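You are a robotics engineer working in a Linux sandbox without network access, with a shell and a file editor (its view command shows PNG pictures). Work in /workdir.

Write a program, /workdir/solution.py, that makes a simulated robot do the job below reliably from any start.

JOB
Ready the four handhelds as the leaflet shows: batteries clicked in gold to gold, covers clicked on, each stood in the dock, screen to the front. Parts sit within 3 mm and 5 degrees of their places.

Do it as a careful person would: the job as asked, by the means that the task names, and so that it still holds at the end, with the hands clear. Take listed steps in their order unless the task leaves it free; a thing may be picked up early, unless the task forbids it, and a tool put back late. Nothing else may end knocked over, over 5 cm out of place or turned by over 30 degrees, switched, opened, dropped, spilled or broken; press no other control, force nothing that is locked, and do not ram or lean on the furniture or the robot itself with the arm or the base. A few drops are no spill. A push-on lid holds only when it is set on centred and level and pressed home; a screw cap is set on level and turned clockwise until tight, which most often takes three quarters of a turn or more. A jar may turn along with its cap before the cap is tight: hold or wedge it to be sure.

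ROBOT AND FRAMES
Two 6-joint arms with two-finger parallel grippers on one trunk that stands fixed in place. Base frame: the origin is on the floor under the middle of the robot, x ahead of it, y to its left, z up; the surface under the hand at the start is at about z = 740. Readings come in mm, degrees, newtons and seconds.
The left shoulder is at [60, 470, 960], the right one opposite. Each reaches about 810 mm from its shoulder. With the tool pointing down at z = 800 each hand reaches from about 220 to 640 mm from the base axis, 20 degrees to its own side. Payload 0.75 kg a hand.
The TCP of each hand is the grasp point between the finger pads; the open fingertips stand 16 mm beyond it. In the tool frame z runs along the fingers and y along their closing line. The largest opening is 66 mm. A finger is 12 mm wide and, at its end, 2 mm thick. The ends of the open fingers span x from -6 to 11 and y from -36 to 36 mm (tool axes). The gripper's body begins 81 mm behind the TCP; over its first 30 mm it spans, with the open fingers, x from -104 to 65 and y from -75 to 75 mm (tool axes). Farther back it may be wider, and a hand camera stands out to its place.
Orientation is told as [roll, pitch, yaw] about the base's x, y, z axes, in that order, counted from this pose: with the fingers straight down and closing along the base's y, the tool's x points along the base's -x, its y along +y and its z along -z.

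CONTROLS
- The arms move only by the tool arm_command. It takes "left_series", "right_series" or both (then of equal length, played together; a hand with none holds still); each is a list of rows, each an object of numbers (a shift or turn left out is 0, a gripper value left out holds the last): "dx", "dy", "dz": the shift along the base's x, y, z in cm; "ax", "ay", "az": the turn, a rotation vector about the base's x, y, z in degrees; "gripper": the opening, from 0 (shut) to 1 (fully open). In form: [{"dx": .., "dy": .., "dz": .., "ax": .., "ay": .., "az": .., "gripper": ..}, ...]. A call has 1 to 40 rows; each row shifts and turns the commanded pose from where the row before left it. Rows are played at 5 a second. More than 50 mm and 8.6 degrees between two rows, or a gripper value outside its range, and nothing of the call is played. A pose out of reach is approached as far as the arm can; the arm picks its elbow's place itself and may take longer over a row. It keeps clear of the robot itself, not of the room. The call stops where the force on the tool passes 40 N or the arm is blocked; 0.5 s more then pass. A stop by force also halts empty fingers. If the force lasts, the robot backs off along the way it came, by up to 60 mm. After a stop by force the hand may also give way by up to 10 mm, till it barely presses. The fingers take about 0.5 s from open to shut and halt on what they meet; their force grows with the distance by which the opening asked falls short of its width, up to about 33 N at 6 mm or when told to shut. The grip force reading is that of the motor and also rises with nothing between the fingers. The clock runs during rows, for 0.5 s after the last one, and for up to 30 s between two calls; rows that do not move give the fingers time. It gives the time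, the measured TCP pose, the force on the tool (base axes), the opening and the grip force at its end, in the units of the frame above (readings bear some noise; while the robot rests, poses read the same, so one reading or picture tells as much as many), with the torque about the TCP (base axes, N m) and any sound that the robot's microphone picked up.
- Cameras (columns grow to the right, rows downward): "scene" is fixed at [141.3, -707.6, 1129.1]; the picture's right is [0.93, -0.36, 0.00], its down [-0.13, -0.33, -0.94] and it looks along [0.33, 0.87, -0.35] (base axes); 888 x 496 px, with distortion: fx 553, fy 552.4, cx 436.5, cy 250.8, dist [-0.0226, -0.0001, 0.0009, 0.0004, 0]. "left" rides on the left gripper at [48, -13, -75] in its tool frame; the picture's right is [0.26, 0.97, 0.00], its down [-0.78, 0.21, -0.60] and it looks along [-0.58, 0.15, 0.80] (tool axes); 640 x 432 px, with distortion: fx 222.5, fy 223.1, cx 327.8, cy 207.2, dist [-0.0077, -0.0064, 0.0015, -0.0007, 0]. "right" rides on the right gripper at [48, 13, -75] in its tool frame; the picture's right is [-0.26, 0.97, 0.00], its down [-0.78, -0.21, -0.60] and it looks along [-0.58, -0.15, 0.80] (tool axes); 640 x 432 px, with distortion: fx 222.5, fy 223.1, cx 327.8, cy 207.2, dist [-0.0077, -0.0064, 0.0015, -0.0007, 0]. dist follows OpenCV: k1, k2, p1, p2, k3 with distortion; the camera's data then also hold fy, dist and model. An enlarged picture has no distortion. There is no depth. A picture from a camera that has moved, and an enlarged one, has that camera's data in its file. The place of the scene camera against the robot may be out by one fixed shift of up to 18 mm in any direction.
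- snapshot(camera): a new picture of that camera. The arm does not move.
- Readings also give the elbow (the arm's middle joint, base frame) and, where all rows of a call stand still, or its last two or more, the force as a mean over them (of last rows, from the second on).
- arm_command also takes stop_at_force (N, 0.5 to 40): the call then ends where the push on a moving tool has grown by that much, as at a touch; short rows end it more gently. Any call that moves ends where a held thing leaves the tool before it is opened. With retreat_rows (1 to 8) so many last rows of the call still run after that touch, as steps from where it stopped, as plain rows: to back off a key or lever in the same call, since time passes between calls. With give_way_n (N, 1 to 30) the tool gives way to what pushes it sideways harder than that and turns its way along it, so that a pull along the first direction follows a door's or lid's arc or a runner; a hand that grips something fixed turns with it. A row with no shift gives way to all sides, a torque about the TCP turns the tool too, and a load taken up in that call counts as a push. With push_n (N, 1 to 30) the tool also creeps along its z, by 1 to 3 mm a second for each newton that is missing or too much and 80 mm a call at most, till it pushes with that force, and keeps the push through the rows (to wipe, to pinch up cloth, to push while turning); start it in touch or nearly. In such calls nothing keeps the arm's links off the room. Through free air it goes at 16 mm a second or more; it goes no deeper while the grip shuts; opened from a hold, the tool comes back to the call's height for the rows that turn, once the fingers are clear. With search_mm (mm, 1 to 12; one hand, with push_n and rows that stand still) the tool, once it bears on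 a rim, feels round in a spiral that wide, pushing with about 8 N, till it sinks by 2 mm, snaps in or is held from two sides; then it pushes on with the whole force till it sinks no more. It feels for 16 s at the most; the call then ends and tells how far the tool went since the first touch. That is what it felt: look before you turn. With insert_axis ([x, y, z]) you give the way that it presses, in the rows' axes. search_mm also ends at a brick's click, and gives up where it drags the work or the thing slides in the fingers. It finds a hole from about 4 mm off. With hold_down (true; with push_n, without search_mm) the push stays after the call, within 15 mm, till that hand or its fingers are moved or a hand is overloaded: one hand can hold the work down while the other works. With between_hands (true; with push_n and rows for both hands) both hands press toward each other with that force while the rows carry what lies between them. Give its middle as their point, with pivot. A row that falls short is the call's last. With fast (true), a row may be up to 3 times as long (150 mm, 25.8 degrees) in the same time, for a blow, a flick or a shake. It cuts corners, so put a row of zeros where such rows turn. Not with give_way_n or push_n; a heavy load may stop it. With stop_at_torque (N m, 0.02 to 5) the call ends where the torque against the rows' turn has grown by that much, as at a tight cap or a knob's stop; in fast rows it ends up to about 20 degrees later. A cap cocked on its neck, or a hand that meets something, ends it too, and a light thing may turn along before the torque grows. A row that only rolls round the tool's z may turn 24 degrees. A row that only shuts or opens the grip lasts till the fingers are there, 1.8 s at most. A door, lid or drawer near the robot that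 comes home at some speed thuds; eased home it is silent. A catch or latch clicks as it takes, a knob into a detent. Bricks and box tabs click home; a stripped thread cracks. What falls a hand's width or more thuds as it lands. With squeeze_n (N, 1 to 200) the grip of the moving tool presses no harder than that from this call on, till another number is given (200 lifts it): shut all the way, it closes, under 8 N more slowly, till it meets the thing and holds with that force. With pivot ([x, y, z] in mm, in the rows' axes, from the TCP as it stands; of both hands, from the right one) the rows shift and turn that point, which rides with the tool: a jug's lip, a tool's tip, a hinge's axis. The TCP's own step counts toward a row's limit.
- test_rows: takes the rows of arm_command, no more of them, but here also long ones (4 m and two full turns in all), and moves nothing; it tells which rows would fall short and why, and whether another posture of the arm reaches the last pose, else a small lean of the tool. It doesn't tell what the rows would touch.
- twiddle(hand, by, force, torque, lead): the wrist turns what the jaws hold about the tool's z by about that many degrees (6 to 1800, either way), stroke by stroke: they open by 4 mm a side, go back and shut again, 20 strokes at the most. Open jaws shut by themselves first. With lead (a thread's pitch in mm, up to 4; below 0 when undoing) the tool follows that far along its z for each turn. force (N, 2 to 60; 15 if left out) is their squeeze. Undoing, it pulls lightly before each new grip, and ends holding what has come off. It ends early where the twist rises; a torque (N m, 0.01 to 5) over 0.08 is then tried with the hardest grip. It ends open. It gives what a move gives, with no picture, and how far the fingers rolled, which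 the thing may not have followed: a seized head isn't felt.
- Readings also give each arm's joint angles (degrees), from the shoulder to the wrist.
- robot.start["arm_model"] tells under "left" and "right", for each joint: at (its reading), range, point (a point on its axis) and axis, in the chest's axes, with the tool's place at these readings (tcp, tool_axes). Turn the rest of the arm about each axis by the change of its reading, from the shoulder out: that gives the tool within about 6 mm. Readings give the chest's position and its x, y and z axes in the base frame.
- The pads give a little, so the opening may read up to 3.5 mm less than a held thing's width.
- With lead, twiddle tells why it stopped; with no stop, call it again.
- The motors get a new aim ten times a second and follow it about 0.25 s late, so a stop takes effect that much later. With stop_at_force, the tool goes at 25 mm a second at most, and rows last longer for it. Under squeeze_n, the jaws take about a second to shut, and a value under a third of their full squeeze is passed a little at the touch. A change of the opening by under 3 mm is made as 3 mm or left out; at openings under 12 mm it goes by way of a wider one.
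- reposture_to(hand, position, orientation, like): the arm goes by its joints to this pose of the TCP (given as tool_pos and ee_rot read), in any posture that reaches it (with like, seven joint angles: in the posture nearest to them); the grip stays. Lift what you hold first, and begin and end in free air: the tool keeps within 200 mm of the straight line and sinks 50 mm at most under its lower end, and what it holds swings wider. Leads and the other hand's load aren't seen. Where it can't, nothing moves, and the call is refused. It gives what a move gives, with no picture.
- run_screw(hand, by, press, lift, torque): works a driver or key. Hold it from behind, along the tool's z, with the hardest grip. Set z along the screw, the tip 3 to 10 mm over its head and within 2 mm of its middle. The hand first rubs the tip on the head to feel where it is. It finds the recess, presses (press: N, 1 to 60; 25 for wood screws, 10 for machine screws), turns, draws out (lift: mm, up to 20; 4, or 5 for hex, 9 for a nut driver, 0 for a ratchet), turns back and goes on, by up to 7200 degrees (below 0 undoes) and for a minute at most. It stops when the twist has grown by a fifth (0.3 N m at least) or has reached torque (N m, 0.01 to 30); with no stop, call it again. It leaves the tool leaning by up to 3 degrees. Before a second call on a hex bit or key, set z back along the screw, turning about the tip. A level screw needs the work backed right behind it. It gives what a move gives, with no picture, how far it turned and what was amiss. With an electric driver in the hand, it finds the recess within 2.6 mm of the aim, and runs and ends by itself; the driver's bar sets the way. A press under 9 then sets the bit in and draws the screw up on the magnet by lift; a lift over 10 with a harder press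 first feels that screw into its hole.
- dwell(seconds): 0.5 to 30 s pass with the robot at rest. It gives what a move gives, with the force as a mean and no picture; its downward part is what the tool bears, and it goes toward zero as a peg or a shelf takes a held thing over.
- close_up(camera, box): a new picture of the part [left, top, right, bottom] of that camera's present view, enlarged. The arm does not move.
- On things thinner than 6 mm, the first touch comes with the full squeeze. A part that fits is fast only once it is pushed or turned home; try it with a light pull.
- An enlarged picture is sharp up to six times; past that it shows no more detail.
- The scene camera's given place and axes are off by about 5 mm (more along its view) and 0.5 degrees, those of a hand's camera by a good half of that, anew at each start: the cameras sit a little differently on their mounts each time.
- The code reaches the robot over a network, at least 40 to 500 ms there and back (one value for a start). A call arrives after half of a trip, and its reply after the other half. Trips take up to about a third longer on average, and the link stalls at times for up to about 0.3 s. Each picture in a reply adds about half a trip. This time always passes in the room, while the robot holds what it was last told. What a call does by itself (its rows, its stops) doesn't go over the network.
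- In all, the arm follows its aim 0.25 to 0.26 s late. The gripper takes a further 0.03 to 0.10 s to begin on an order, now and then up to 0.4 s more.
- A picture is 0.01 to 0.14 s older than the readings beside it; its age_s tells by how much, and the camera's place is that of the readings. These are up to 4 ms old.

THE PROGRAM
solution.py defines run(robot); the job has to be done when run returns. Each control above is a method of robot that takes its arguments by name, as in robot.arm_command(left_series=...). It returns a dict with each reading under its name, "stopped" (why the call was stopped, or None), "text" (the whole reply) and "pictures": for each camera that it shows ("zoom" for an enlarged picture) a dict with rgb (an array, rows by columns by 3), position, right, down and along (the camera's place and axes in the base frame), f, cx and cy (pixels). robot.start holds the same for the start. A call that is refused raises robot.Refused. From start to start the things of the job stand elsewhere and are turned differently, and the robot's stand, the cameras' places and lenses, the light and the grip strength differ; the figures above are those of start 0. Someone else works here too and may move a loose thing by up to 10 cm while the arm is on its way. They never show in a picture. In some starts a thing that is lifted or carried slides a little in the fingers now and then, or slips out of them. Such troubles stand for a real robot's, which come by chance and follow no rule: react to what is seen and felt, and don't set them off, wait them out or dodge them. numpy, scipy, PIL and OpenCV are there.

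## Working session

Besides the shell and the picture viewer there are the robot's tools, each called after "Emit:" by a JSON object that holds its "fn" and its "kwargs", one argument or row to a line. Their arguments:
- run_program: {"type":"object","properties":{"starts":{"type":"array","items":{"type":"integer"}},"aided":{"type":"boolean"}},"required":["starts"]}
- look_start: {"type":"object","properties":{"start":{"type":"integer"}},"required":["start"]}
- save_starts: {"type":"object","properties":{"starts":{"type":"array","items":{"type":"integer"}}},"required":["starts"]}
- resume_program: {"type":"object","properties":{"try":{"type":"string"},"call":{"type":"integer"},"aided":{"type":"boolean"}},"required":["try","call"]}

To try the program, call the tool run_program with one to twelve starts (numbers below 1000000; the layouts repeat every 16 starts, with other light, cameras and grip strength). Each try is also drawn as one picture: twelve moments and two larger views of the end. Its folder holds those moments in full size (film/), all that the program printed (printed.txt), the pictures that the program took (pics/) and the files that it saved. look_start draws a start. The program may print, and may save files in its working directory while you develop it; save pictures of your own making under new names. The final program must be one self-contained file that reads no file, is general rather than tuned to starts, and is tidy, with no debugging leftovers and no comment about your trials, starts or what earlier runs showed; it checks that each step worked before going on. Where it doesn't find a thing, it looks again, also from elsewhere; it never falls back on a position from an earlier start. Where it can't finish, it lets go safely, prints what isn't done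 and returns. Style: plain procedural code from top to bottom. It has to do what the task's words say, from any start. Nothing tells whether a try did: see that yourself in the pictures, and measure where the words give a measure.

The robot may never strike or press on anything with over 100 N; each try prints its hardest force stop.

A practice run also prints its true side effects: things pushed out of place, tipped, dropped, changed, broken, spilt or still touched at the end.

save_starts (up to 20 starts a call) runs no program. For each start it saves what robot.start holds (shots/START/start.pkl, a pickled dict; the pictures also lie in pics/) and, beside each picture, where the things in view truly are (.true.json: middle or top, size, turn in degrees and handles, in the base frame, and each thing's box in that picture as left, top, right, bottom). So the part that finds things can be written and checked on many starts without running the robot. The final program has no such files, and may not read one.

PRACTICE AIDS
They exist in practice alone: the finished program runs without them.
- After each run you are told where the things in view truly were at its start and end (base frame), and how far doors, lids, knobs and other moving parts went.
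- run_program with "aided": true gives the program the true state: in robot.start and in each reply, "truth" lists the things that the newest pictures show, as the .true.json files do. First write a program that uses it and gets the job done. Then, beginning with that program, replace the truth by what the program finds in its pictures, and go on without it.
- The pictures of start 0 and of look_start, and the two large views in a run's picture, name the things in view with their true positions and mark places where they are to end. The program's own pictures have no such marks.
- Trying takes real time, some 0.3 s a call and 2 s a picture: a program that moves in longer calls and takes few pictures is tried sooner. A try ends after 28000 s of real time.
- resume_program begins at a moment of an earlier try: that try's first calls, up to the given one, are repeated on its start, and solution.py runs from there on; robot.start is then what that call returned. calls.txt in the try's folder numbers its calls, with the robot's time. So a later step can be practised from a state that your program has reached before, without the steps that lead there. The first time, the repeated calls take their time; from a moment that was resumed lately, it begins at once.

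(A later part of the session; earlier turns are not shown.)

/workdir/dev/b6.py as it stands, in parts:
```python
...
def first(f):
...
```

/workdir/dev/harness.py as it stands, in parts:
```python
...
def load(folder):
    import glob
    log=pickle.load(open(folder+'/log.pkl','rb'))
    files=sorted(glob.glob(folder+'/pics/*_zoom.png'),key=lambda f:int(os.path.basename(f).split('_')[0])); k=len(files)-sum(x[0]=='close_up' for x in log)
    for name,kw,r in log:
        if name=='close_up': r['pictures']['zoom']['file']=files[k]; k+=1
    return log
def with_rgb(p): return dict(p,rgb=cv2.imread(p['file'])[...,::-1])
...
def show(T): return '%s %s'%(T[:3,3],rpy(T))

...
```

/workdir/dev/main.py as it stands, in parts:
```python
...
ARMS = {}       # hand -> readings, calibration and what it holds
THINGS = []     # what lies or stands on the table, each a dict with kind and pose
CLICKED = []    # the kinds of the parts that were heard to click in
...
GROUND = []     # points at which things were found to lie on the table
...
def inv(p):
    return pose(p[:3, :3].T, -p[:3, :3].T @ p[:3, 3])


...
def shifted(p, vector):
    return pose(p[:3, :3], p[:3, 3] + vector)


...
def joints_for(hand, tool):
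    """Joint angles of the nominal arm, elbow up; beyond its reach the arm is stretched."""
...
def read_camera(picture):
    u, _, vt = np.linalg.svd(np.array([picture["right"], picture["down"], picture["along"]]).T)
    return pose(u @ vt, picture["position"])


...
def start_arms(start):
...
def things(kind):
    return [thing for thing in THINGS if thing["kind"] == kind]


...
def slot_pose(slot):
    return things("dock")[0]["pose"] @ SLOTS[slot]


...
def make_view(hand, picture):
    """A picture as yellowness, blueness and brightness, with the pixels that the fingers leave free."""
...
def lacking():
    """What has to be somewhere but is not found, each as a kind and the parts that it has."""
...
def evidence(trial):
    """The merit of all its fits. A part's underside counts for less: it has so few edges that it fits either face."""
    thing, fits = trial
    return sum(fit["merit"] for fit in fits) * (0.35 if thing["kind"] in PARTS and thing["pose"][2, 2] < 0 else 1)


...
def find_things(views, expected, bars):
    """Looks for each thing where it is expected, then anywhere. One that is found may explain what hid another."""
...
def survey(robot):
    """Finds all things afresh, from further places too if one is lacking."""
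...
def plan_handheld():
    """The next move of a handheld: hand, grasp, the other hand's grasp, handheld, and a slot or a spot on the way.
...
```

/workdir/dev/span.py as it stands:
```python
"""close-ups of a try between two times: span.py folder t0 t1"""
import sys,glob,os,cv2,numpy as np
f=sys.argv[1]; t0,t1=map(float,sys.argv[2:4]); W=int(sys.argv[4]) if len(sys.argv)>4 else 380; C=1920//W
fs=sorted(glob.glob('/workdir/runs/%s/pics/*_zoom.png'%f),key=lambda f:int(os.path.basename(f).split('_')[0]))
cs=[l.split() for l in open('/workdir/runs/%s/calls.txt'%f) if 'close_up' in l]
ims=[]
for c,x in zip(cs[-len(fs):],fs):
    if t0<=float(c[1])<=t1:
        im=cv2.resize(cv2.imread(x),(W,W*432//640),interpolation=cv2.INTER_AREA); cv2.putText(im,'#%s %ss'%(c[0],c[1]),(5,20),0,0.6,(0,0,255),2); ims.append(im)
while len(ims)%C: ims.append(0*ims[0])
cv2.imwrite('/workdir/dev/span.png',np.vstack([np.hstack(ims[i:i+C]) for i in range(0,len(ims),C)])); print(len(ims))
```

```bash
cd /workdir && sed -n 1,60p src/2_vision.py; ls runs/068_start731207/pics | sort -n | head -12; echo; cat dev/b9.py; echo; cat dev/b11.py
```

```text
# ---------------------------------------------------------------- seeing

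CONTRAST = np.array([0.5, 0.35, 0.45])
RAIL = 0.78     # the gripper's rail hides what lies farther below the optical axis than this slope
SCATTER = np.random.default_rng(0).uniform(-1, 1, (900, 6)) * (np.arange(900) > 0)[:, None]


def make_view(hand, picture):
    """A picture as yellowness, blueness and brightness, with the pixels that the fingers leave free."""
    rgb = cv2.GaussianBlur(picture["rgb"].astype(np.float32), (0, 0), 0.8)
    total = rgb.sum(2) + 30
    yellow = 3 * (rgb[..., :2].mean(2) - rgb[..., 2]) / total
    arm = ARMS[hand]
    view = {"hand": hand, "q": arm["q"], "width": arm["width"], "image": np.dstack([yellow, -yellow, np.log(total)]),
            "f": picture["f"], "centre": np.array([picture["cx"], picture["cy"]])}
    update_view(view)
    return view


def update_view(view):
    """Places the view's camera by the present calibration and masks the gripper."""
    hand = view["hand"]
    view["camera"] = tool_at(hand, view["q"]) @ mount(hand)
    free = np.ones(view["image"].shape[:2], np.uint8)
    free[max(0, int(view["centre"][1] + RAIL * view["f"])):] = 0
    for side in (-1, 1):
        corners = project(view, apply(inv(mount(hand)), finger_sections(view["width"], side)))
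        for k in range(len(corners) - 1):
            hull = cv2.convexHull(corners[k:k + 2].reshape(-1, 2).round().astype(np.int32))
            cv2.fillConvexPoly(free, hull, 0)
    free = cv2.erode(free, np.ones((5, 5), np.uint8), borderValue=0)
    view["free"] = free.astype(bool)


def project(view, points):
    return points[..., :2] / np.maximum(points[..., 2:], 5.0) * view["f"] + view["centre"]


def lookup(image, pixels, *channel):
    column = np.clip(pixels[..., 0] + 0.5, 0, image.shape[1] - 1).astype(int)
    row = np.clip(pixels[..., 1] + 0.5, 0, image.shape[0] - 1).astype(int)
    return image[(row, column, *channel)]


def entry(eye, rays, at, size):
    """At what multiple of its length each ray from the eye enters the box; infinite if it passes by."""
    start, rays = apply(inv(at), eye), rays @ at[:3, :3] + 1e-9
    a, b = (-size / 2 - start) / rays, (size / 2 - start) / rays
    enter, leave = np.minimum(a, b).max(-1), np.maximum(a, b).min(-1)
    return np.where((enter < leave) & (leave > 0), enter, np.inf)


def hidden(eye, points, boxes):
    result = np.zeros(len(points), bool)
    for at, size in boxes:
        result |= entry(eye, points - eye, at, size) < 1
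    return result


def facing_edges(view, model, at, boxes):
000_left.json
000_left.png
000_right.json
000_right.png
000_scene.json
000_scene.png
008_zoom.json
008_zoom.png
012_zoom.json
012_zoom.png
015_zoom.json
015_zoom.png

"""next move after a later survey: b9.py folder:n"""
from b1 import *
for a in sys.argv[1:]:
    f,n=a.split(':'); V,truth=views_and_truth('/workdir/runs/'+f,int(n)); M.find_things(V[:14],expected(),[150,150]); t0=time.process_time()
    step,args=M.next_move(); print(a,M.lacking(),'%.0fs'%(time.process_time()-t0),step and step.__name__,[x if isinstance(x,(str,int)) or x is None else x['kind']+show(x['pose']) if isinstance(x,dict) else show(x) if np.shape(x)==(4,4) else x for x in args or []],flush=True)

"""simulate the docking plan from the first move_handheld state: b11.py folder..."""
from harness import *
import re
for f in sys.argv[1:]:
    folder='/workdir/runs/'+f
    ns=[int(re.search(r'@(\d+)',l).group(1)) for l in open(folder+'/trace.txt') if l.startswith('move_handheld')]
    if not ns: print(f,'none'); continue
    out=[]
    for mode in ('new',):
        boxes=[b for b in BB] if mode=='new' and 'BB' in dir() else None
        if 'BB' not in dir(): BB=list(M.BODY_BOXES)
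        M.BODY_BOXES[:]=BB if mode=='new' else [BB[0],BB[1],BB[3]]
        M.BODY=np.concatenate([M.box_points(at,size,30) for at,size in M.BODY_BOXES])
        A,T=pickle.load(open(folder+'/state%d.pkl'%ns[0],'rb')); M.ARMS.clear(); M.ARMS.update(A); M.THINGS[:]=T; ground('runs/'+f)
        seq=[]
        for k in range(12):
            mv=M.plan_handheld()
            if not mv: break
            hand,g,g2,h,target=mv
            if isinstance(target,int): h['slot']=target; h['pose']=M.slot_pose(target)@M.LEAN; seq.append('%s%s%d'%(hand[0],'>' if g2 is not None else '',target))
            else: h['pose']=target; seq.append(hand[0]+'~')
        out.append('%s %d %s'%(mode,len(M.docked()),' '.join(seq)))
    print(f,int(f.split('start')[1])%16,' | '.join(out),flush=True)
```

```bash
cd /workdir && cat dev/b1.py; cat > dev/replay.py <<'EOF'
"""surveys of an untraced try, replayed from its pictures"""
from harness import *
import glob,json
def pics_of(f):
    fs=sorted(glob.glob('/workdir/runs/%s/pics/*_zoom.png'%f),key=lambda f:int(os.path.basename(f).split('_')[0]))
    js=[dict(json.load(open(x[:-4]+'.json')),file=x) for x in fs]
    from PIL import Image
    sv=[abs(j['f']-js[0]['f'])<12 and abs(j['cy']-js[0]['cy'])<25 and Image.open(j['file']).size==Image.open(fs[0]).size for j in js]
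    out=[]
    for i,j in enumerate(js):
        if sv[i]:
            if i==0 or not sv[i-1]: out.append([])
            out[-1].append(j)
    return [o for o in out if len(o)>=14]
def views_of(js):
    V=[]
    for k,j in enumerate(js):
        hand='left' if k%14<7 else 'right'; arm=M.ARMS[hand]
        arm['q']=M.joints_for(hand,M.read_camera(j)@M.inv(arm['mount'])); arm['width']=66.0
        V.append(dict(M.make_view(hand,with_rgb(j)),file=j['file']))
    return V
def begin(f):
    S=pics_of(f); cache='/workdir/runs/%s/first.pkl'%f
    M.ARMS.clear(); M.THINGS.clear(); M.GROUND.clear(); M.CLICKED.clear()
    if os.path.exists(cache):
        A,T,G=pickle.load(open(cache,'rb')); M.ARMS.update(A); M.THINGS[:]=T; M.GROUND[:]=G; return S
    M.start_arms(pickle.load(open('/workdir/shots/%s/start.pkl'%f.split('start')[1],'rb')))
    run_survey(S[0]); pickle.dump((M.ARMS,M.THINGS,M.GROUND),open(cache,'wb')); return S
def run_survey(js):
    parts=[js[:14],js[14:28]]
    M.take_views=lambda robot,poses: views_of(parts.pop(0))
    M.survey(None)
def tell():
    for t in M.THINGS: print('   ',t['kind'],t['parts'],t['slot'],bool(t['on']),show(t['pose']))
    print('   lacking',M.lacking())
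def verbose():
    t0,a0=M.try_out,M.agreement
    def ag(views,thing,fits):
        r=a0(views,thing,fits); print('      try',thing['kind'],thing['slot'],show(thing['pose']),'colours %.2f best %.0f evidence %.0f'%(r,max(map(M.worth,fits)),M.evidence((thing,fits)))); return r
    M.agreement=ag
EOF
cat > dev/q1.py <<'EOF'
from replay import *
S=begin('068_start731207'); print([len(s) for s in S]); tell()
ims=[cv2.resize(cv2.imread(j['file']),(384,229)) for j in S[2]]
while len(ims)%5: ims.append(0*ims[0])
cv2.imwrite('/workdir/dev/v.png',np.vstack([np.hstack(ims[i:i+5]) for i in range(0,len(ims),5)]))
EOF
cd dev && python3 q1.py
```

```text
"""benchmark of later surveys against the truth: b1.py folder[:n,n,...]"""
from harness import *
import glob,re
NAME={'handheld':'handheld','battery':'battery','cover':'battery cover','dock':'charging dock'}
LOGS={}
def views_and_truth(folder,n):
    if folder not in LOGS: LOGS.clear(); LOGS[folder]=load(folder)
    log=LOGS[folder]; A,T=pickle.load(open(folder+'/state%d.pkl'%n,'rb')); M.ARMS.clear(); M.ARMS.update(A); M.THINGS[:]=T
    M.CLICKED[:]=[p for t in T for p in t['parts']]
    ground(folder[len('/workdir/'):]); out=[]; last=None; truth={}
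    for i,(name,kw,r) in enumerate(log):
        if 'left_tool_pos' in r: last=r
        if i>n and name=='close_up':
            if kw['box']!=M.SURVEY_BOX or len(out)==28 or out and i-out[-1]['call']>9:
                if out: break
                continue
            M.take_readings(last); p=with_rgb(r['pictures']['zoom']); v=M.make_view(kw['camera'],p); v['rgb']=p['rgb']; v['call']=i; out.append(v)
            for x in r.get('truth') or []: truth[(x['name'],tuple(np.round(np.array(x['centre'])/3)))]=x
    return out,list(truth.values())
def compare(truth,verbose=False):
    bad=[]
    for t in M.THINGS:
        c=[x for x in truth if x['name']==NAME[t['kind']]]
        if not c: continue
        x=min(c,key=lambda x:np.linalg.norm(np.array(x['centre'])-t['pose'][:3,3])); d=t['pose'][:3,3]-x['centre']
        tilt=np.degrees(np.arccos(np.clip(t['pose'][2,2],-1,1))); yaw=np.degrees(np.arctan2(-t['pose'][0,1],t['pose'][1,1]))
        if t['kind']=='dock': d[2]=0
        wrong=np.linalg.norm(d[:2])>13 or abs(d[2])>4 or abs(tilt-x['tilt'])>8
        if wrong or verbose or not M.is_flat(t) and t['slot'] is None or tilt>150: bad.append('    %s %s%s on=%s %s d%s tilt %.0f/%s true %s yaw %.0f/%s'%('WRONG' if wrong else 'ok',t['kind'],len(t['parts']),t['on'] and t['on']['kind'],show(t['pose']),d,tilt,x['tilt'],x['centre'],yaw,x['yaw']))
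    return bad
def expected(): return [t for t in M.THINGS if M.is_flat(t) or t['slot'] is not None]
if __name__=='__main__':
  for a in sys.argv[1:]:
    f,*ns=a.split(':'); folder='/workdir/runs/'+f
    ns=[int(x) for x in ns[0].split(',')] if ns else [int(re.search(r'@(\d+)',l).group(1)) for l in open(folder+'/trace.txt') if l.startswith('survey')][1:14]
    for n in ns:
        V,truth=views_and_truth(folder,n); E=expected()
        if os.environ.get('BLIND'): E=[t for t in E if t['kind']=='dock' or t['slot'] is not None]
        t0=time.process_time(); M.find_things(V[:14],E,[150,150]); print(f,n,len(V),'%.0fs'%(time.process_time()-t0),M.lacking(),flush=True)
        if M.lacking() and len(V)>14: M.find_things(V,E,[150,150,35]); print('   second',M.lacking())
        for l in compare(truth): print(l,flush=True)
[14, 14, 15, 14]
    dock [] None False [541.6   4.7 749. ] [   0.    0. -103.]
    handheld [] None False [ 334.2 -158.4  750. ] [  0.    0.  -95.5]
    handheld [] None False [323.3 -71.  750. ] [  0.    0.  -89.6]
    handheld [] None False [305.7 142.7 750. ] [  0.    0.  -85.5]
    handheld [] None False [331.3  10.4 750. ] [  0.    0.  -95.1]
    battery [] None False [306.4 362.  747. ] [ 0.   0.  26.5]
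    battery [] None False [444.6 263.7 747. ] [  0.    0.  128.3]
    battery [] None False [329.1 213.6 747. ] [ 0.   0.  83.1]
    battery [] None False [533.1 388.1 747. ] [   0.     0.  -148.7]
    cover [] None False [ 305.5 -298.8  746.2] [ 0.   0.  80.9]
    cover [] None False [ 321.5 -425.   746.2] [  0.    0.  116.6]
    cover [] None False [ 561.6 -393.8  746.2] [ 0.   0.  89.5]
    cover [] None False [ 566.6 -257.6  746.2] [ 0.   0.  83.8]
   lacking []
```

View /workdir/dev/v.png

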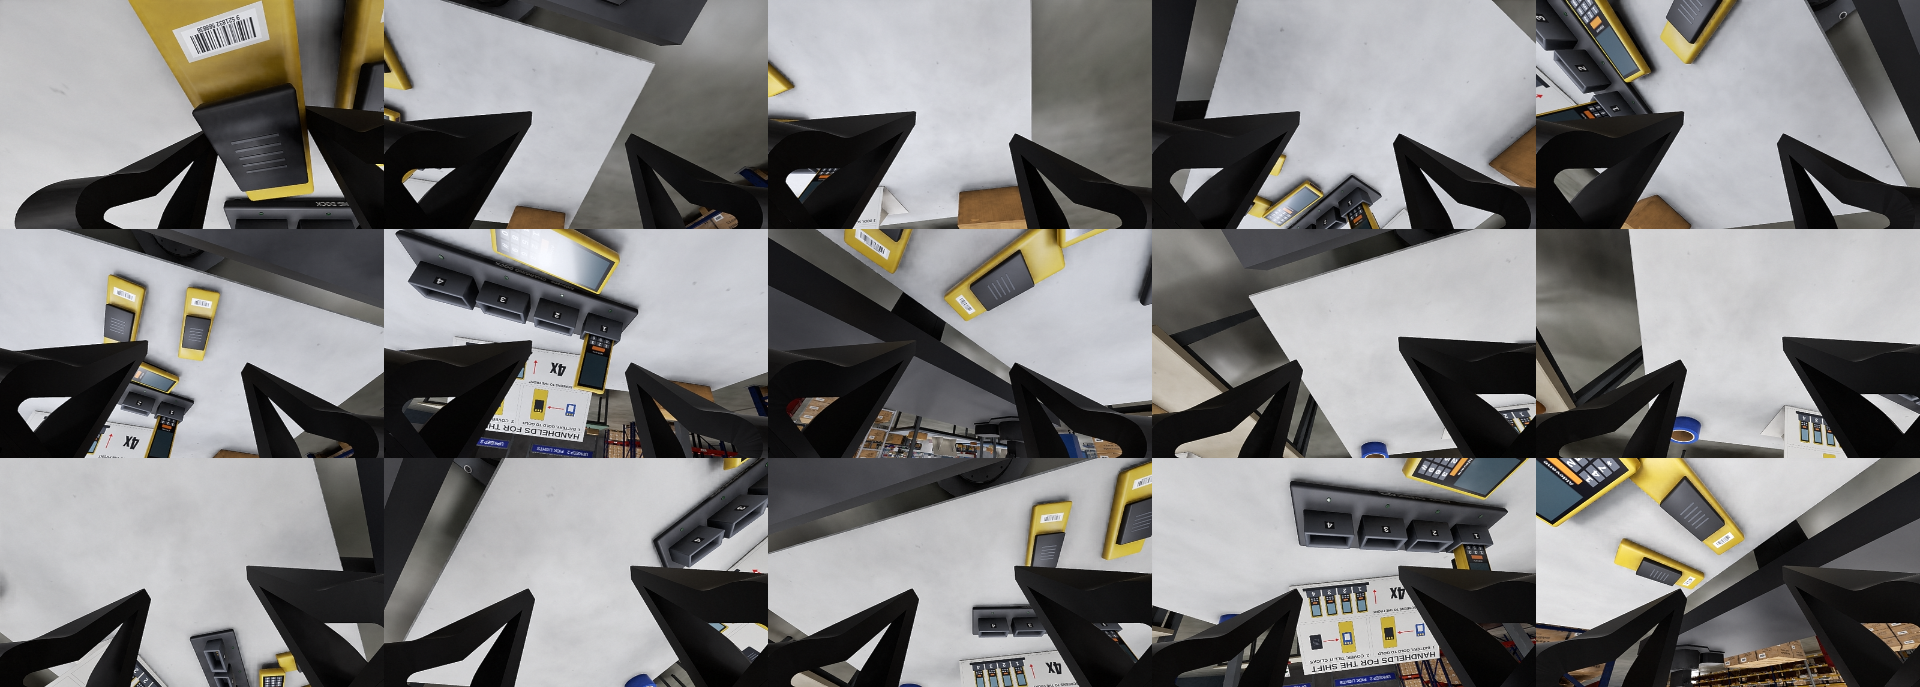

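```bash
cd /workdir/dev && cat > q2.py <<'EOF'
from replay import *
S=begin('068_start731207'); verbose()
M.CLICKED[:]=M.PARTS*4
hs=sorted(M.things('handheld'),key=lambda h:-h['pose'][1,3]); M.THINGS[:]=M.things('dock')+hs[:3]
for h in hs: h['parts']=list(M.PARTS)
hs[2].update(slot=0,pose=M.slot_pose(0)@M.LEAN)
run_survey(S[2][-14:]); tell()
for k in range(4):
    mv=M.plan_handheld()
    if not mv: break
    hand,g,g2,h,target=mv; print('move',hand,show(h['pose']),target if isinstance(target,int) else show(target))
    if h['pose'][2,2]>0.9 and isinstance(target,int): h.update(slot=target,pose=M.slot_pose(target)@M.LEAN)
    else: break
run_survey(S[3]); tell()
EOF
python3 q2.py; python3 span.py 068_start731207 1000 1275 320
```

```text
      try dock None [542.    3.7 749. ] [   0.    0. -103.] colours 0.93 best 250 evidence 909
      try handheld None [306.9 141.1 750. ] [  0.    0.  -85.5] colours 0.80 best 314 evidence 1135
      try handheld None [324.6   5.1 750. ] [  0.    0.  -97.7] colours 0.76 best 237 evidence 864
      try handheld 0 [585.9 130.  837.8] [105.   0.  77.] colours 0.73 best 90 evidence 289
      try handheld None [428.9  42.9 740.7] [-13.5  68.2 -32.4] colours 0.02 best 0 evidence 32
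      try handheld None [504.1  83.1 762.5] [-180.     0.  -109.7] colours 0.15 best 0 evidence 24
      try handheld None [752.5 -83.8 754.5] [94.5 -1.8 60.6] colours -0.05 best 0 evidence 11
      try handheld 0 [585.9 130.  837.8] [105.   0.  77.] colours 0.13 best 90 evidence 289
      try handheld None [428.9  42.9 740.7] [-13.5  68.2 -32.4] colours 0.02 best 0 evidence 32
      try handheld None [504.1  83.1 762.5] [-180.     0.  -109.7] colours 0.15 best 0 evidence 24
      try handheld None [752.5 -83.8 754.5] [94.5 -1.8 60.6] colours -0.05 best 0 evidence 11
      try dock None [542.    3.7 749. ] [   0.    0. -103.] colours 0.93 best 250 evidence 909
      try handheld None [306.9 141.1 750. ] [  0.    0.  -85.5] colours 0.80 best 314 evidence 1135
      try handheld None [324.6   5.1 750. ] [  0.    0.  -97.7] colours 0.76 best 237 evidence 864
      try handheld 0 [585.9 130.  837.8] [105.   0.  77.] colours 0.73 best 90 evidence 289
      try handheld None [428.9  42.9 740.7] [-13.5  68.2 -32.4] colours 0.02 best 0 evidence 32
      try handheld None [504.1  83.1 762.5] [-180.     0.  -109.7] colours 0.15 best 0 evidence 24
      try handheld None [752.5 -83.8 754.5] [94.5 -1.8 60.6] colours -0.05 best 0 evidence 11
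      try handheld 0 [585.9 130.  837.8] [105.   0.  77.] colours 0.13 best 90 evidence 289
      try handheld None [428.9  42.9 740.7] [-13.5  68.2 -32.4] colours 0.02 best 0 evidence 32
      try handheld None [504.1  83.1 762.5] [-180.     0.  -109.7] colours 0.15 best 0 evidence 24
      try handheld None [752.5 -83.8 754.5] [94.5 -1.8 60.6] colours -0.05 best 0 evidence 11
      try handheld 0 [585.9 130.  837.8] [105.   0.  77.] colours 0.13 best 90 evidence 289
      try handheld None [428.9  42.9 740.7] [-13.5  68.2 -32.4] colours 0.02 best 0 evidence 32
      try handheld None [504.1  83.1 762.5] [-180.     0.  -109.7] colours 0.15 best 0 evidence 24
      try handheld None [752.5 -83.8 754.5] [94.5 -1.8 60.6] colours -0.05 best 0 evidence 11
    dock [] None False [542.    3.7 749. ] [   0.    0. -103.]
    handheld ['battery', 'cover'] None False [306.9 141.1 750. ] [  0.    0.  -85.5]
    handheld ['battery', 'cover'] None False [324.6   5.1 750. ] [  0.    0.  -97.7]
    handheld ['battery', 'cover'] 0 True [585.9 130.  837.8] [105.   0.  77.]
   lacking [('handheld', ['battery', 'cover'])]
move left [306.9 141.1 750. ] [  0.    0.  -85.5] 3
move right [324.6   5.1 750. ] [  0.    0.  -97.7] 1
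      try dock None [542.2   4.9 749. ] [   0.     0.  -103.2] colours 0.94 best 169 evidence 751
      try handheld 3 [ 526.8 -128.3  837.8] [105.   0.  77.] colours 0.80 best 140 evidence 403
      try handheld 0 [585.9 130.  837.8] [105.   0.  77.] colours 0.74 best 91 evidence 299
      try handheld 1 [566.4  43.2 837.8] [105.   0.  77.] colours 0.78 best 95 evidence 247
      try handheld None [742.7 -84.6 778.7] [-81.5   3.6 -81.2] colours 0.24 best 0 evidence 13
      try handheld 3 [ 526.8 -128.3  837.8] [105.   0.  77.] colours 0.17 best 140 evidence 403
      try handheld 0 [585.9 130.  837.8] [105.   0.  77.] colours -0.01 best 91 evidence 299
      try handheld 1 [566.4  43.2 837.8] [105.   0.  77.] colours 0.30 best 95 evidence 247
      try handheld None [742.7 -84.6 778.7] [-81.5   3.6 -81.2] colours 0.24 best 0 evidence 13
      try dock None [542.2   4.9 749. ] [   0.     0.  -103.2] colours 0.94 best 169 evidence 751
      try handheld 3 [ 526.8 -128.3  837.8] [105.   0.  77.] colours 0.80 best 140 evidence 403
      try handheld 0 [585.9 130.  837.8] [105.   0.  77.] colours 0.74 best 91 evidence 299
      try handheld 1 [566.4  43.2 837.8] [105.   0.  77.] colours 0.78 best 95 evidence 247
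      try handheld None [742.7 -84.6 778.7] [-81.5   3.6 -81.2] colours 0.24 best 0 evidence 13
      try handheld 3 [ 526.8 -128.3  837.8] [105.   0.  77.] colours 0.17 best 140 evidence 403
      try handheld 0 [585.9 130.  837.8] [105.   0.  77.] colours -0.01 best 91 evidence 299
      try handheld 1 [566.4  43.2 837.8] [105.   0.  77.] colours 0.30 best 95 evidence 247
      try handheld None [742.7 -84.6 778.7] [-81.5   3.6 -81.2] colours 0.24 best 0 evidence 13
      try handheld 3 [ 526.8 -128.3  837.8] [105.   0.  77.] colours 0.17 best 140 evidence 403
      try handheld 0 [585.9 130.  837.8] [105.   0.  77.] colours -0.01 best 91 evidence 299
      try handheld 1 [566.4  43.2 837.8] [105.   0.  77.] colours 0.30 best 95 evidence 247
      try handheld None [742.7 -84.6 778.7] [-81.5   3.6 -81.2] colours 0.24 best 0 evidence 13
    dock [] None False [542.2   4.9 749. ] [   0.     0.  -103.2]
    handheld ['battery', 'cover'] 3 True [ 526.8 -128.3  837.8] [105.   0.  77.]
    handheld ['battery', 'cover'] 0 True [585.9 130.  837.8] [105.   0.  77.]
    handheld ['battery', 'cover'] 1 True [566.4  43.2 837.8] [105.   0.  77.]
   lacking [('handheld', ['battery', 'cover'])]
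30
```

View /workdir/dev/span.png

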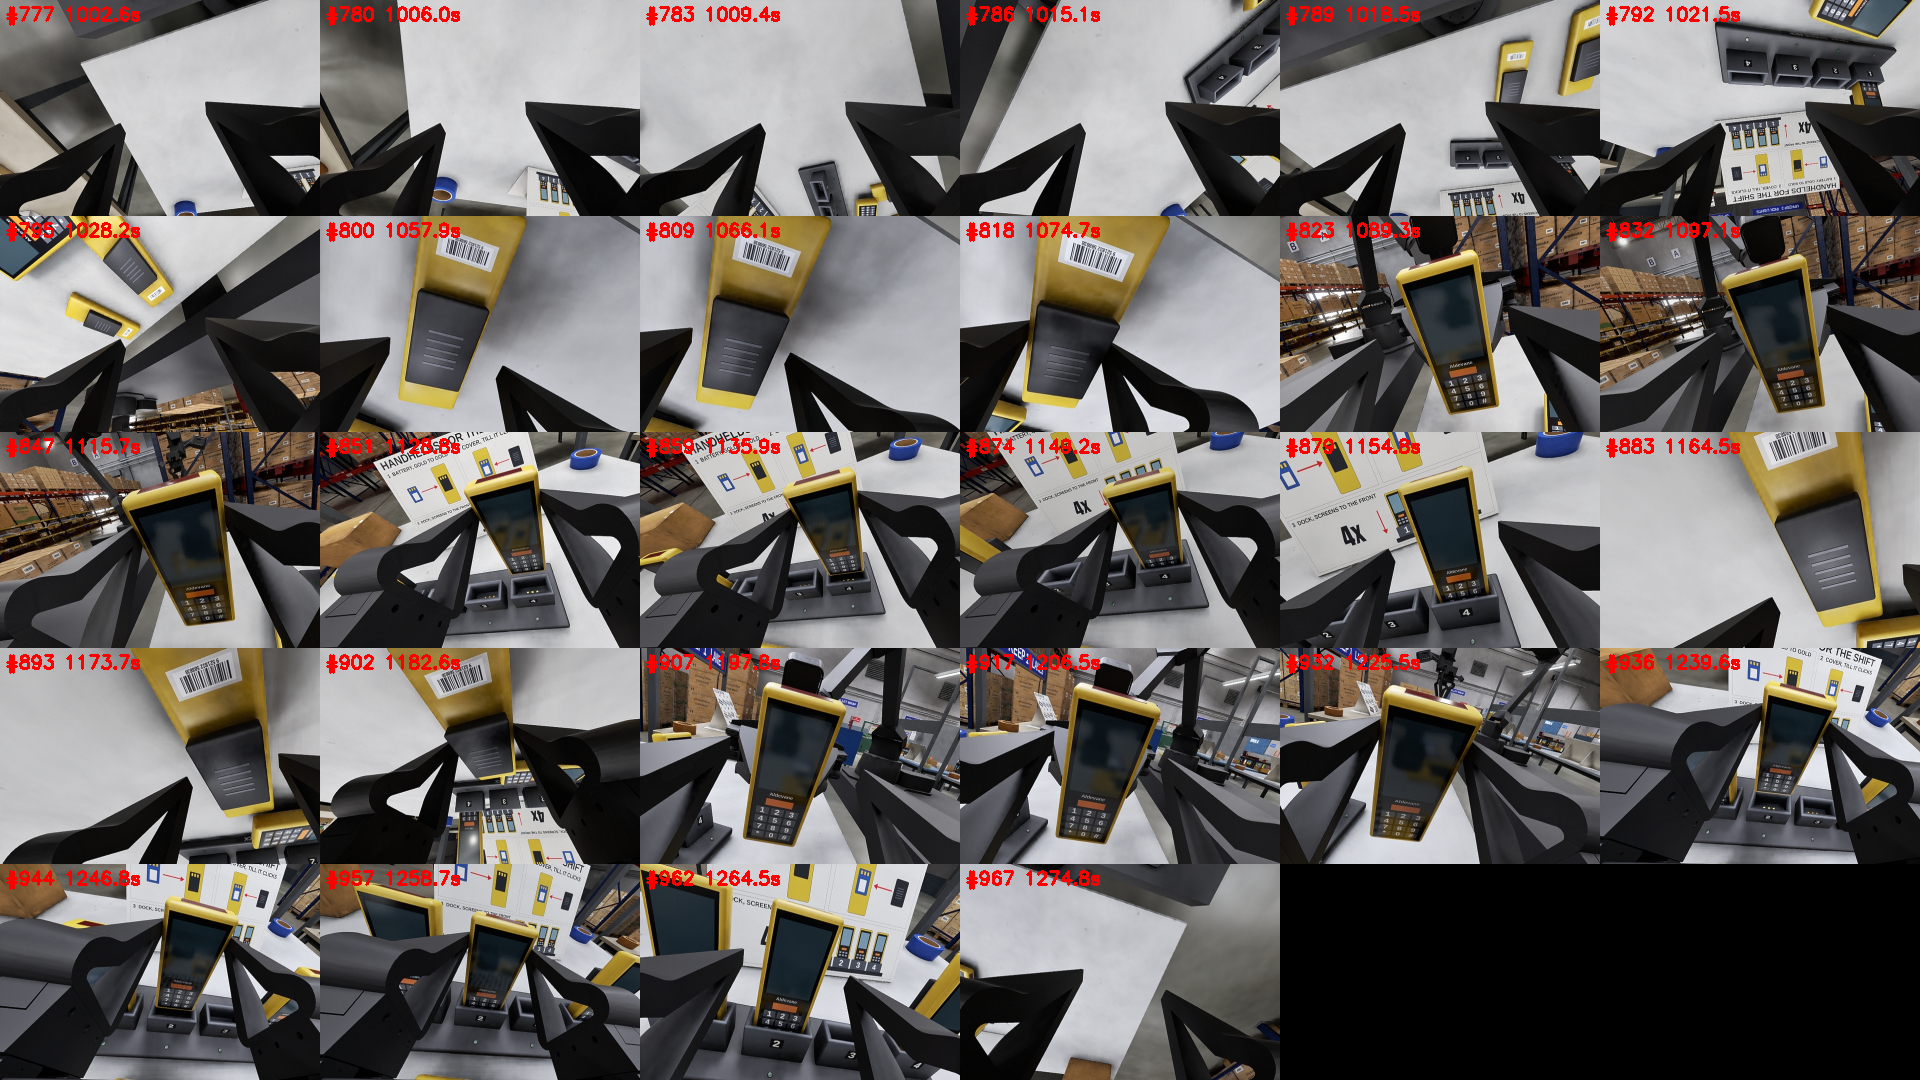

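```bash
cd /workdir/dev && cat > q3.py <<'EOF'
from replay import *
S=begin('068_start731207')
M.CLICKED[:]=M.PARTS*4
hs=sorted(M.things('handheld'),key=lambda h:-h['pose'][1,3]); M.THINGS[:]=M.things('dock')+hs[:3]
for h in hs: h['parts']=list(M.PARTS)
E=list(M.THINGS); base=M.slot_pose(0)@M.LEAN; V=views_of(S[2][-14:])
for d in ([-4,0,0],[0,0,4],[0,0,0]):
    hs[2].update(slot=0,pose=M.shifted(base,d)); M.find_things(V,E,[150,150]); print(d,[h['slot'] for h in M.things('handheld')])
PAL=np.array([(0,220,255),(255,80,0),(235,235,235),(30,30,30)],np.uint8)
rows=[]
for i in (2,3,4,5,9,12,13):
    v=V[i]; r=[cv2.imread(v['file']),PAL[v['colours']]*v['free'][...,None]+np.uint8(120)*~v['free'][...,None],PAL[v['sketch']]]
    rows.append(np.vstack([cv2.resize(x,(274,163),interpolation=cv2.INTER_AREA) for x in r]))
cv2.imwrite('v.png',np.hstack(rows))
EOF
python3 q3.py; grep -n "" ../runs/068_start731207/calls.txt | sed -n '742,758p' | cut -d: -f2 | tr '\n' ';'
```

```text
[-4, 0, 0] [None, None, 0, 0]
[0, 0, 4] [None, None, 0, 0]
[0, 0, 0] [None, None, 0]
742 947.0 s arm_command;743 948.2 s dwell;744 948.4 s close_up;745 955.6 s arm_command;746 956.6 s arm_command;747 958.1 s arm_command;748 963.0 s arm_command;749 964.0 s reposture_to;750 965.0 s arm_command;751 965.9 s arm_command;752 966.8 s reposture_to;753 968.0 s dwell;754 968.2 s close_up;755 970.2 s arm_command;756 971.4 s dwell;757 971.6 s close_up;758 973.6 s arm_command;
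```

View /workdir/dev/v.png

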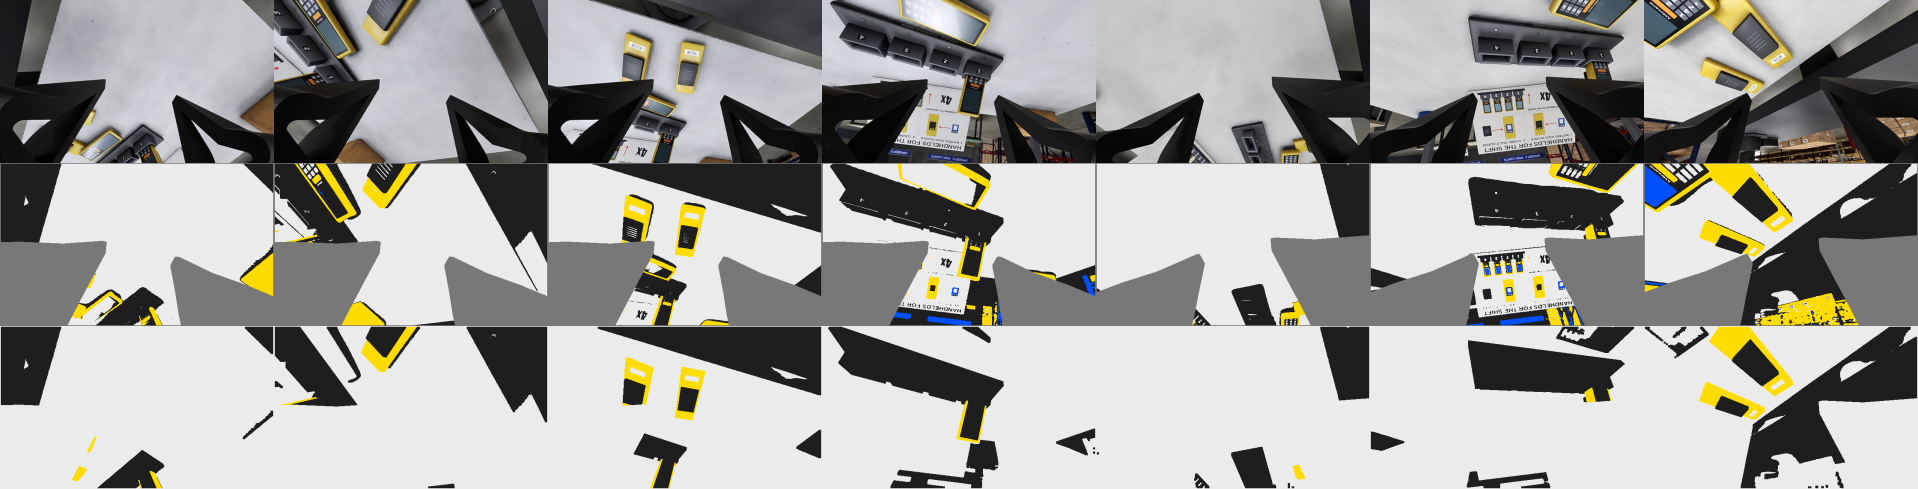

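```bash
cd /workdir; wc -l src/*; cat src/4_survey.py
```

```text
  410 src/1_base.py
  317 src/2_vision.py
  259 src/3_motion.py
  255 src/4_survey.py
  299 src/5_plan.py
  360 src/6_steps.py
 1900 total
# ---------------------------------------------------------------- looking the table over

SURVEY_BOX = [60, 0, 580, 310]

# Where the left hand looks from, as x, y, z, roll, pitch and yaw; the right one mirrors it.
SURVEY = [(270, 500, 1000, 0, 0, 0), (450, 500, 990, 0, 0, -30), (430, 330, 970, 0, 15, -75),
          (300, 300, 930, -20, 0, 35), (270, 130, 980, 0, 0, 0), (430, 110, 960, 0, -30, -10),
          (330, 40, 930, 0, -25, -150)]
SECOND_SURVEY = [(360, 620, 960, 0, 0, 20), (540, 540, 960, 0, -25, 0), (540, 300, 980, 0, -35, 0),
                 (420, 220, 930, 0, 0, 90), (340, 90, 900, 0, 0, 0), (360, 200, 910, 0, 0, -100),
                 (350, 420, 910, 0, 0, -140)]

COUNT = 4
CLEAR, FAINT = 150, 35      # the evidence for a thing that no single view shows well: as a rule, and for one in a pile
SMALL = ["handheld"] + PARTS
LEVEL = spread_of(7, 7, 2, 0.7, 0.7, 6)
UNTRIED = spread_of(6, 6, 10, 2.5, 2.5, 6)
ANYHOW = spread_of(14, 14, 14, 25, 30, 25)
ROUGHLY = spread_of(4, 4, 5, 8, 12, 7)
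ENDS = [frame(), HALF_TURN]
TURNS = ENDS + [OVER @ end for end in ENDS]
SIDES = [frame(), frame(pitch=90), frame(roll=90)]
AS_FOUND = spread_of(3, 3, 2, 0.5, 0.5, 1.5)
AS_LEFT = spread_of(4, 4, 4, 1.5, 1.5, 1.5)


def take_views(robot, poses):
    views = []
    for hand, s in SIDE.items():
        park(robot, OTHER[hand])
        set_grip(robot, hand, OPEN)
        for x, y, z, roll, pitch, yaw in poses:
            tool = frame(x, s * y, z, s * roll, pitch, s * yaw) @ DOWN
            while clearance(apply(tool, hand_points(OPEN)), obstacles()) < 30:
                tool = raised(tool, 15)
            travel(robot, hand, tool)
            views.append(look(robot, hand, SURVEY_BOX))
    return views


def lacking():
    """What has to be somewhere but is not found, each as a kind and the parts that it has."""
    wanted = ([("dock", [])] + [("handheld", [part for part in PARTS if k < CLICKED.count(part)]) for k in range(COUNT)]
              + [(part, []) for part in PARTS for _ in range(CLICKED.count(part), COUNT)])
    for thing in THINGS:
        wanted.remove((thing["kind"], thing["parts"]))
    return wanted


def is_flat(thing):
    level = flat(thing, thing["pose"])
    return distance(thing["pose"], level) < 5 and angle(thing["pose"], level) < 8


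def worth(fit):
    return fit["merit"] * fit["good"]


def sighting_of(view, thing, fit):
    return {"thing": thing, "local": inv(view["camera"]) @ fit["pose"], "info": fit["info"], "merit": fit["merit"]}


def sightings_in(view, kind, spread):
    """The things of the kind that this view alone shows lying on the table."""
    turns = ENDS[:1] if kind == "cover" else ENDS
    for guess in candidates(view, kind, TABLE + SIZE[kind][2], [COLOUR[kind]]):
        fit = max((search(view, new_thing(kind, guess), spread, turn) for turn in turns), key=worth)
        if fit["good"]:
            yield sighting_of(view, new_thing(kind, flat(new_thing(kind, guess), fit["pose"])), fit)


def sight_small_things(views, spread):
    THINGS.clear()
    for view in views:
        start_sketch(view)
        view["sightings"] = [sighting for kind in SMALL for sighting in sightings_in(view, kind, spread)]


def gather(views, radius):
    """Makes one thing of the sightings that lie within the radius of a better one."""
    THINGS.clear()
    for view, sighting in sorted([(v, s) for v in views for s in v["sightings"]], key=lambda pair: -pair[1]["merit"]):
        kind = sighting["thing"]["kind"]
        seen = flat(sighting["thing"], view["camera"] @ sighting["local"])
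        near = [thing for thing in things(kind) if distance(thing["pose"], seen) < radius]
        if not near:
            THINGS.append(new_thing(kind, seen))
        sighting["thing"] = (near or THINGS[-1:])[0]
        if angle(sighting["thing"]["pose"], seen) > 90:
            sighting["local"] = sighting["local"] @ HALF_TURN


def calibrate_roughly(views):
    """A first calibration of the arms, by the small things that show in several views."""
    for hand in SIDE:
        calibrate_mount(hand, [view for view in views if view["hand"] == hand])
    for view in views:
        update_view(view)
    sight_small_things(views, UNTRIED)
    for radius in (0, 35, 25):
        gather(views, radius)
        calibrate_arms(views)


def try_out(views, thing):
    """Fits the thing's edges in all views; one that lies flat is placed by the best of them."""
    if not is_flat(thing):
        return thing, [locate([view], thing, thing["pose"], AS_LEFT) for view in views]
    fits = [locate([view], thing, flat(thing, thing["pose"]), AS_FOUND) for view in views]
    return dict(thing, pose=flat(thing, max(fits, key=worth)["pose"])), fits


def evidence(trial):
    """The merit of all its fits. A part's underside counts for less: it has so few edges that it fits either face."""
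    thing, fits = trial
    return sum(fit["merit"] for fit in fits) * (0.35 if thing["kind"] in PARTS and thing["pose"][2, 2] < 0 else 1)


def agreement(views, thing, fits):
    """To what share the views bear out the colours that the thing would add to their sketches."""
    skin, poses = skin_of(thing), [(fit if fit["count"] else thing)["pose"] for fit in fits]
    gain, change = sum(gains([view], skin, at[None]) for view, at in zip(views, poses))
    return gain[0] / (change[0] + 1e-9)


def has_room(thing):
    return (all(distance(thing["pose"], place) > 10 for place in other_places(thing))
            and sunk(box_points(frame(), SIZE[thing["kind"]] - 2, 10), thing["pose"][None])[0] < 0.6)


def accept(views, supposed, bar=None):
    """Keeps the lacking things among the supposed ones whose edges and colours show best; tells whether any was kept.

    Where no bar is set for the evidence, the things are expected, and colours that agree well make up for faint edges.
    """
    count = len(THINGS)
    for thing, fits in sorted([try_out(views, thing) for thing in supposed], key=evidence, reverse=True):
        if (thing["kind"], thing["parts"]) not in lacking() or not has_room(thing):
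            continue
        colours = agreement(views, thing, fits)
        needed = bar or (FAINT if colours > 0.8 else CLEAR)
        shown = max(map(worth, fits)) > 20 or evidence((thing, fits)) > needed
        if colours > 0.4 and (shown or thing["slot"] is not None):
            THINGS.append(thing)
            for view, fit in zip(views, fits):
                sketch(view, thing)
                view["sightings"] += [sighting_of(view, thing, fit)] if fit["good"] else []
    return len(THINGS) > count


def showing(views, skin, poses):
    return [view for view in views if gains([view], skin, poses)[1].any()]


def sunk(points, poses):
    """For each of the poses, the share of the points that it puts into the table or a known thing."""
    placed = points @ poses[:, :3, :3].swapaxes(1, 2) + poses[:, None, :3, 3]
    inside = placed[..., 2] < TABLE - 1
    for at, size in obstacles():
        inside |= (np.abs(apply(inv(at), placed)) < size / 2 - 1.5).all(2)
    return inside.mean(1)


def climb(views, skin, poses):
    """Tries poses around these, in narrowing rounds, for the one that accounts for most of the views."""
    views = showing(views, skin, poses)
    for scale in (1, 0.7, 0.45, 0.3, 0.15, 0.08):
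        for steps in ([nudged(frame(), step * ANYHOW * scale) for step in SCATTER[:70]], TURNS):
            poses = (poses[:, None] @ np.array(steps)).reshape(-1, 4, 4)
            merit = gains(views, skin, poses)[0] * np.exp(-3 * sunk(skin[0][::4], poses))
            poses = poses[np.argsort(-merit)[:10]]
    return poses[0]


def support_of(thing):
    """What the thing lies or leans on, unless that is the table alone."""
    points = box_points(thing["pose"], SIZE[thing["kind"]], 8)
    gaps = [(gap_between(points, boxes_of(other)), other) for other in THINGS if other is not thing]
    return None if is_flat(thing) else min([(6, None)] + gaps, key=lambda pair: pair[0])[1]


def stands_at(handheld, place, height=0.0):
    """Whether the handheld is at this place of the dock, or up to so much above it."""
    place = things("dock")[0]["pose"] @ place
    above = np.clip(apply(inv(place), handheld["pose"][:3, 3])[1], 0, height)
    return distance(handheld["pose"], place @ frame(0, above)) < 5 and angle(handheld["pose"], place) < 6


def hunt(views, kind, parts, bar):
    """Looks for one more thing of the kind, however it may lie."""
    thing = new_thing(kind, frame(), parts)
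    skin = skin_of(thing)
    colours = [colour for colour in set(skin[2]) if colour != LIGHT]
    guesses = [guess for view in views for lift in (0, 25, 70)
               for guess in candidates(view, kind, TABLE + SIZE[kind][2] + lift, colours)
               if not lift or gap_between(guess[None, :3, 3], obstacles()[1:]) < SIZE[kind][1] / 2]
    guesses += [base["pose"] @ slot @ LEAN for base in things("dock") for slot in SLOTS if parts == PARTS]
    seeds = [np.array([guess @ side @ turn for side in SIDES for turn in TURNS])
             for guess in guesses if not GROUND or inset(guess) > -110]
    seeds.sort(key=lambda poses: -gains(views, skin, poses)[0].max())
    found = []
    for poses in seeds:
        if len(found) < 4 and all(distance(poses[0], place) > 30 for pair in found for place in pair):
            found.append((poses[0], climb(views, skin, poses)))
    ways = []
    for _, at in found:
        gain, near = gains(views, skin, at @ np.array(TURNS))[0], showing(views, skin, at[None])
        ways += [dict(thing, pose=locate(near, thing, at @ turn, ROUGHLY)["pose"])
                 for turn, own in zip(TURNS, gain) if own > 0.75 * gain.max()]
    ways = [dict(way, on=support_of(way)) for way in ways]
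    accept(views, [way for way in ways if way["on"] or clearance(apply(way["pose"], skin[0]), []) < 6], bar)


def find_things(views, expected, bars):
    """Looks for each thing where it is expected, then anywhere. One that is found may explain what hid another."""
    THINGS.clear()
    for view in views:
        start_sketch(view)
        view["sightings"] = []
    if not accept(views, [thing for thing in expected if thing["kind"] == "dock"]):
        accept(views, [sighting["thing"] for view in views for spread in (LEVEL, 2 * LEVEL)
                       for sighting in sightings_in(view, "dock", spread)])
    for bar in bars:
        for kind in SMALL:
            accept(views, [thing for thing in expected if thing["kind"] == kind])
        for view in views:
            sketch_floor(view)
        for kind, parts in lacking():
            if kind != "dock":
                hunt(views, kind, parts, bar)
        if not lacking():
            break
    for thing in THINGS:
        thing["on"] = support_of(thing)
    for handheld, _, slot in product(undocked(), things("dock"), range(len(SLOTS))):
        if stands_at(handheld, SLOTS[slot] @ LEAN):
            handheld["slot"] = slot


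def survey(robot):
    """Finds all things afresh, from further places too if one is lacking."""
    first, views = not GROUND, []
    expected = [thing for thing in THINGS if is_flat(thing) or thing["slot"] is not None]
    for poses, bars in ((SURVEY, [CLEAR, CLEAR]), (SECOND_SURVEY, [CLEAR, CLEAR, FAINT])):
        views += take_views(robot, poses)
        if first:
            calibrate_roughly(views)
            sight_small_things(views, LEVEL)
            expected = [sighting["thing"] for view in views for sighting in view["sightings"]]
        find_things(views, expected, bars)
        if not lacking():
            break
    if first:
        calibrate_arms(views)
        GROUND.extend(point[:2] for thing in THINGS for point in box_points(*boxes_of(thing)[0], 1000))
```

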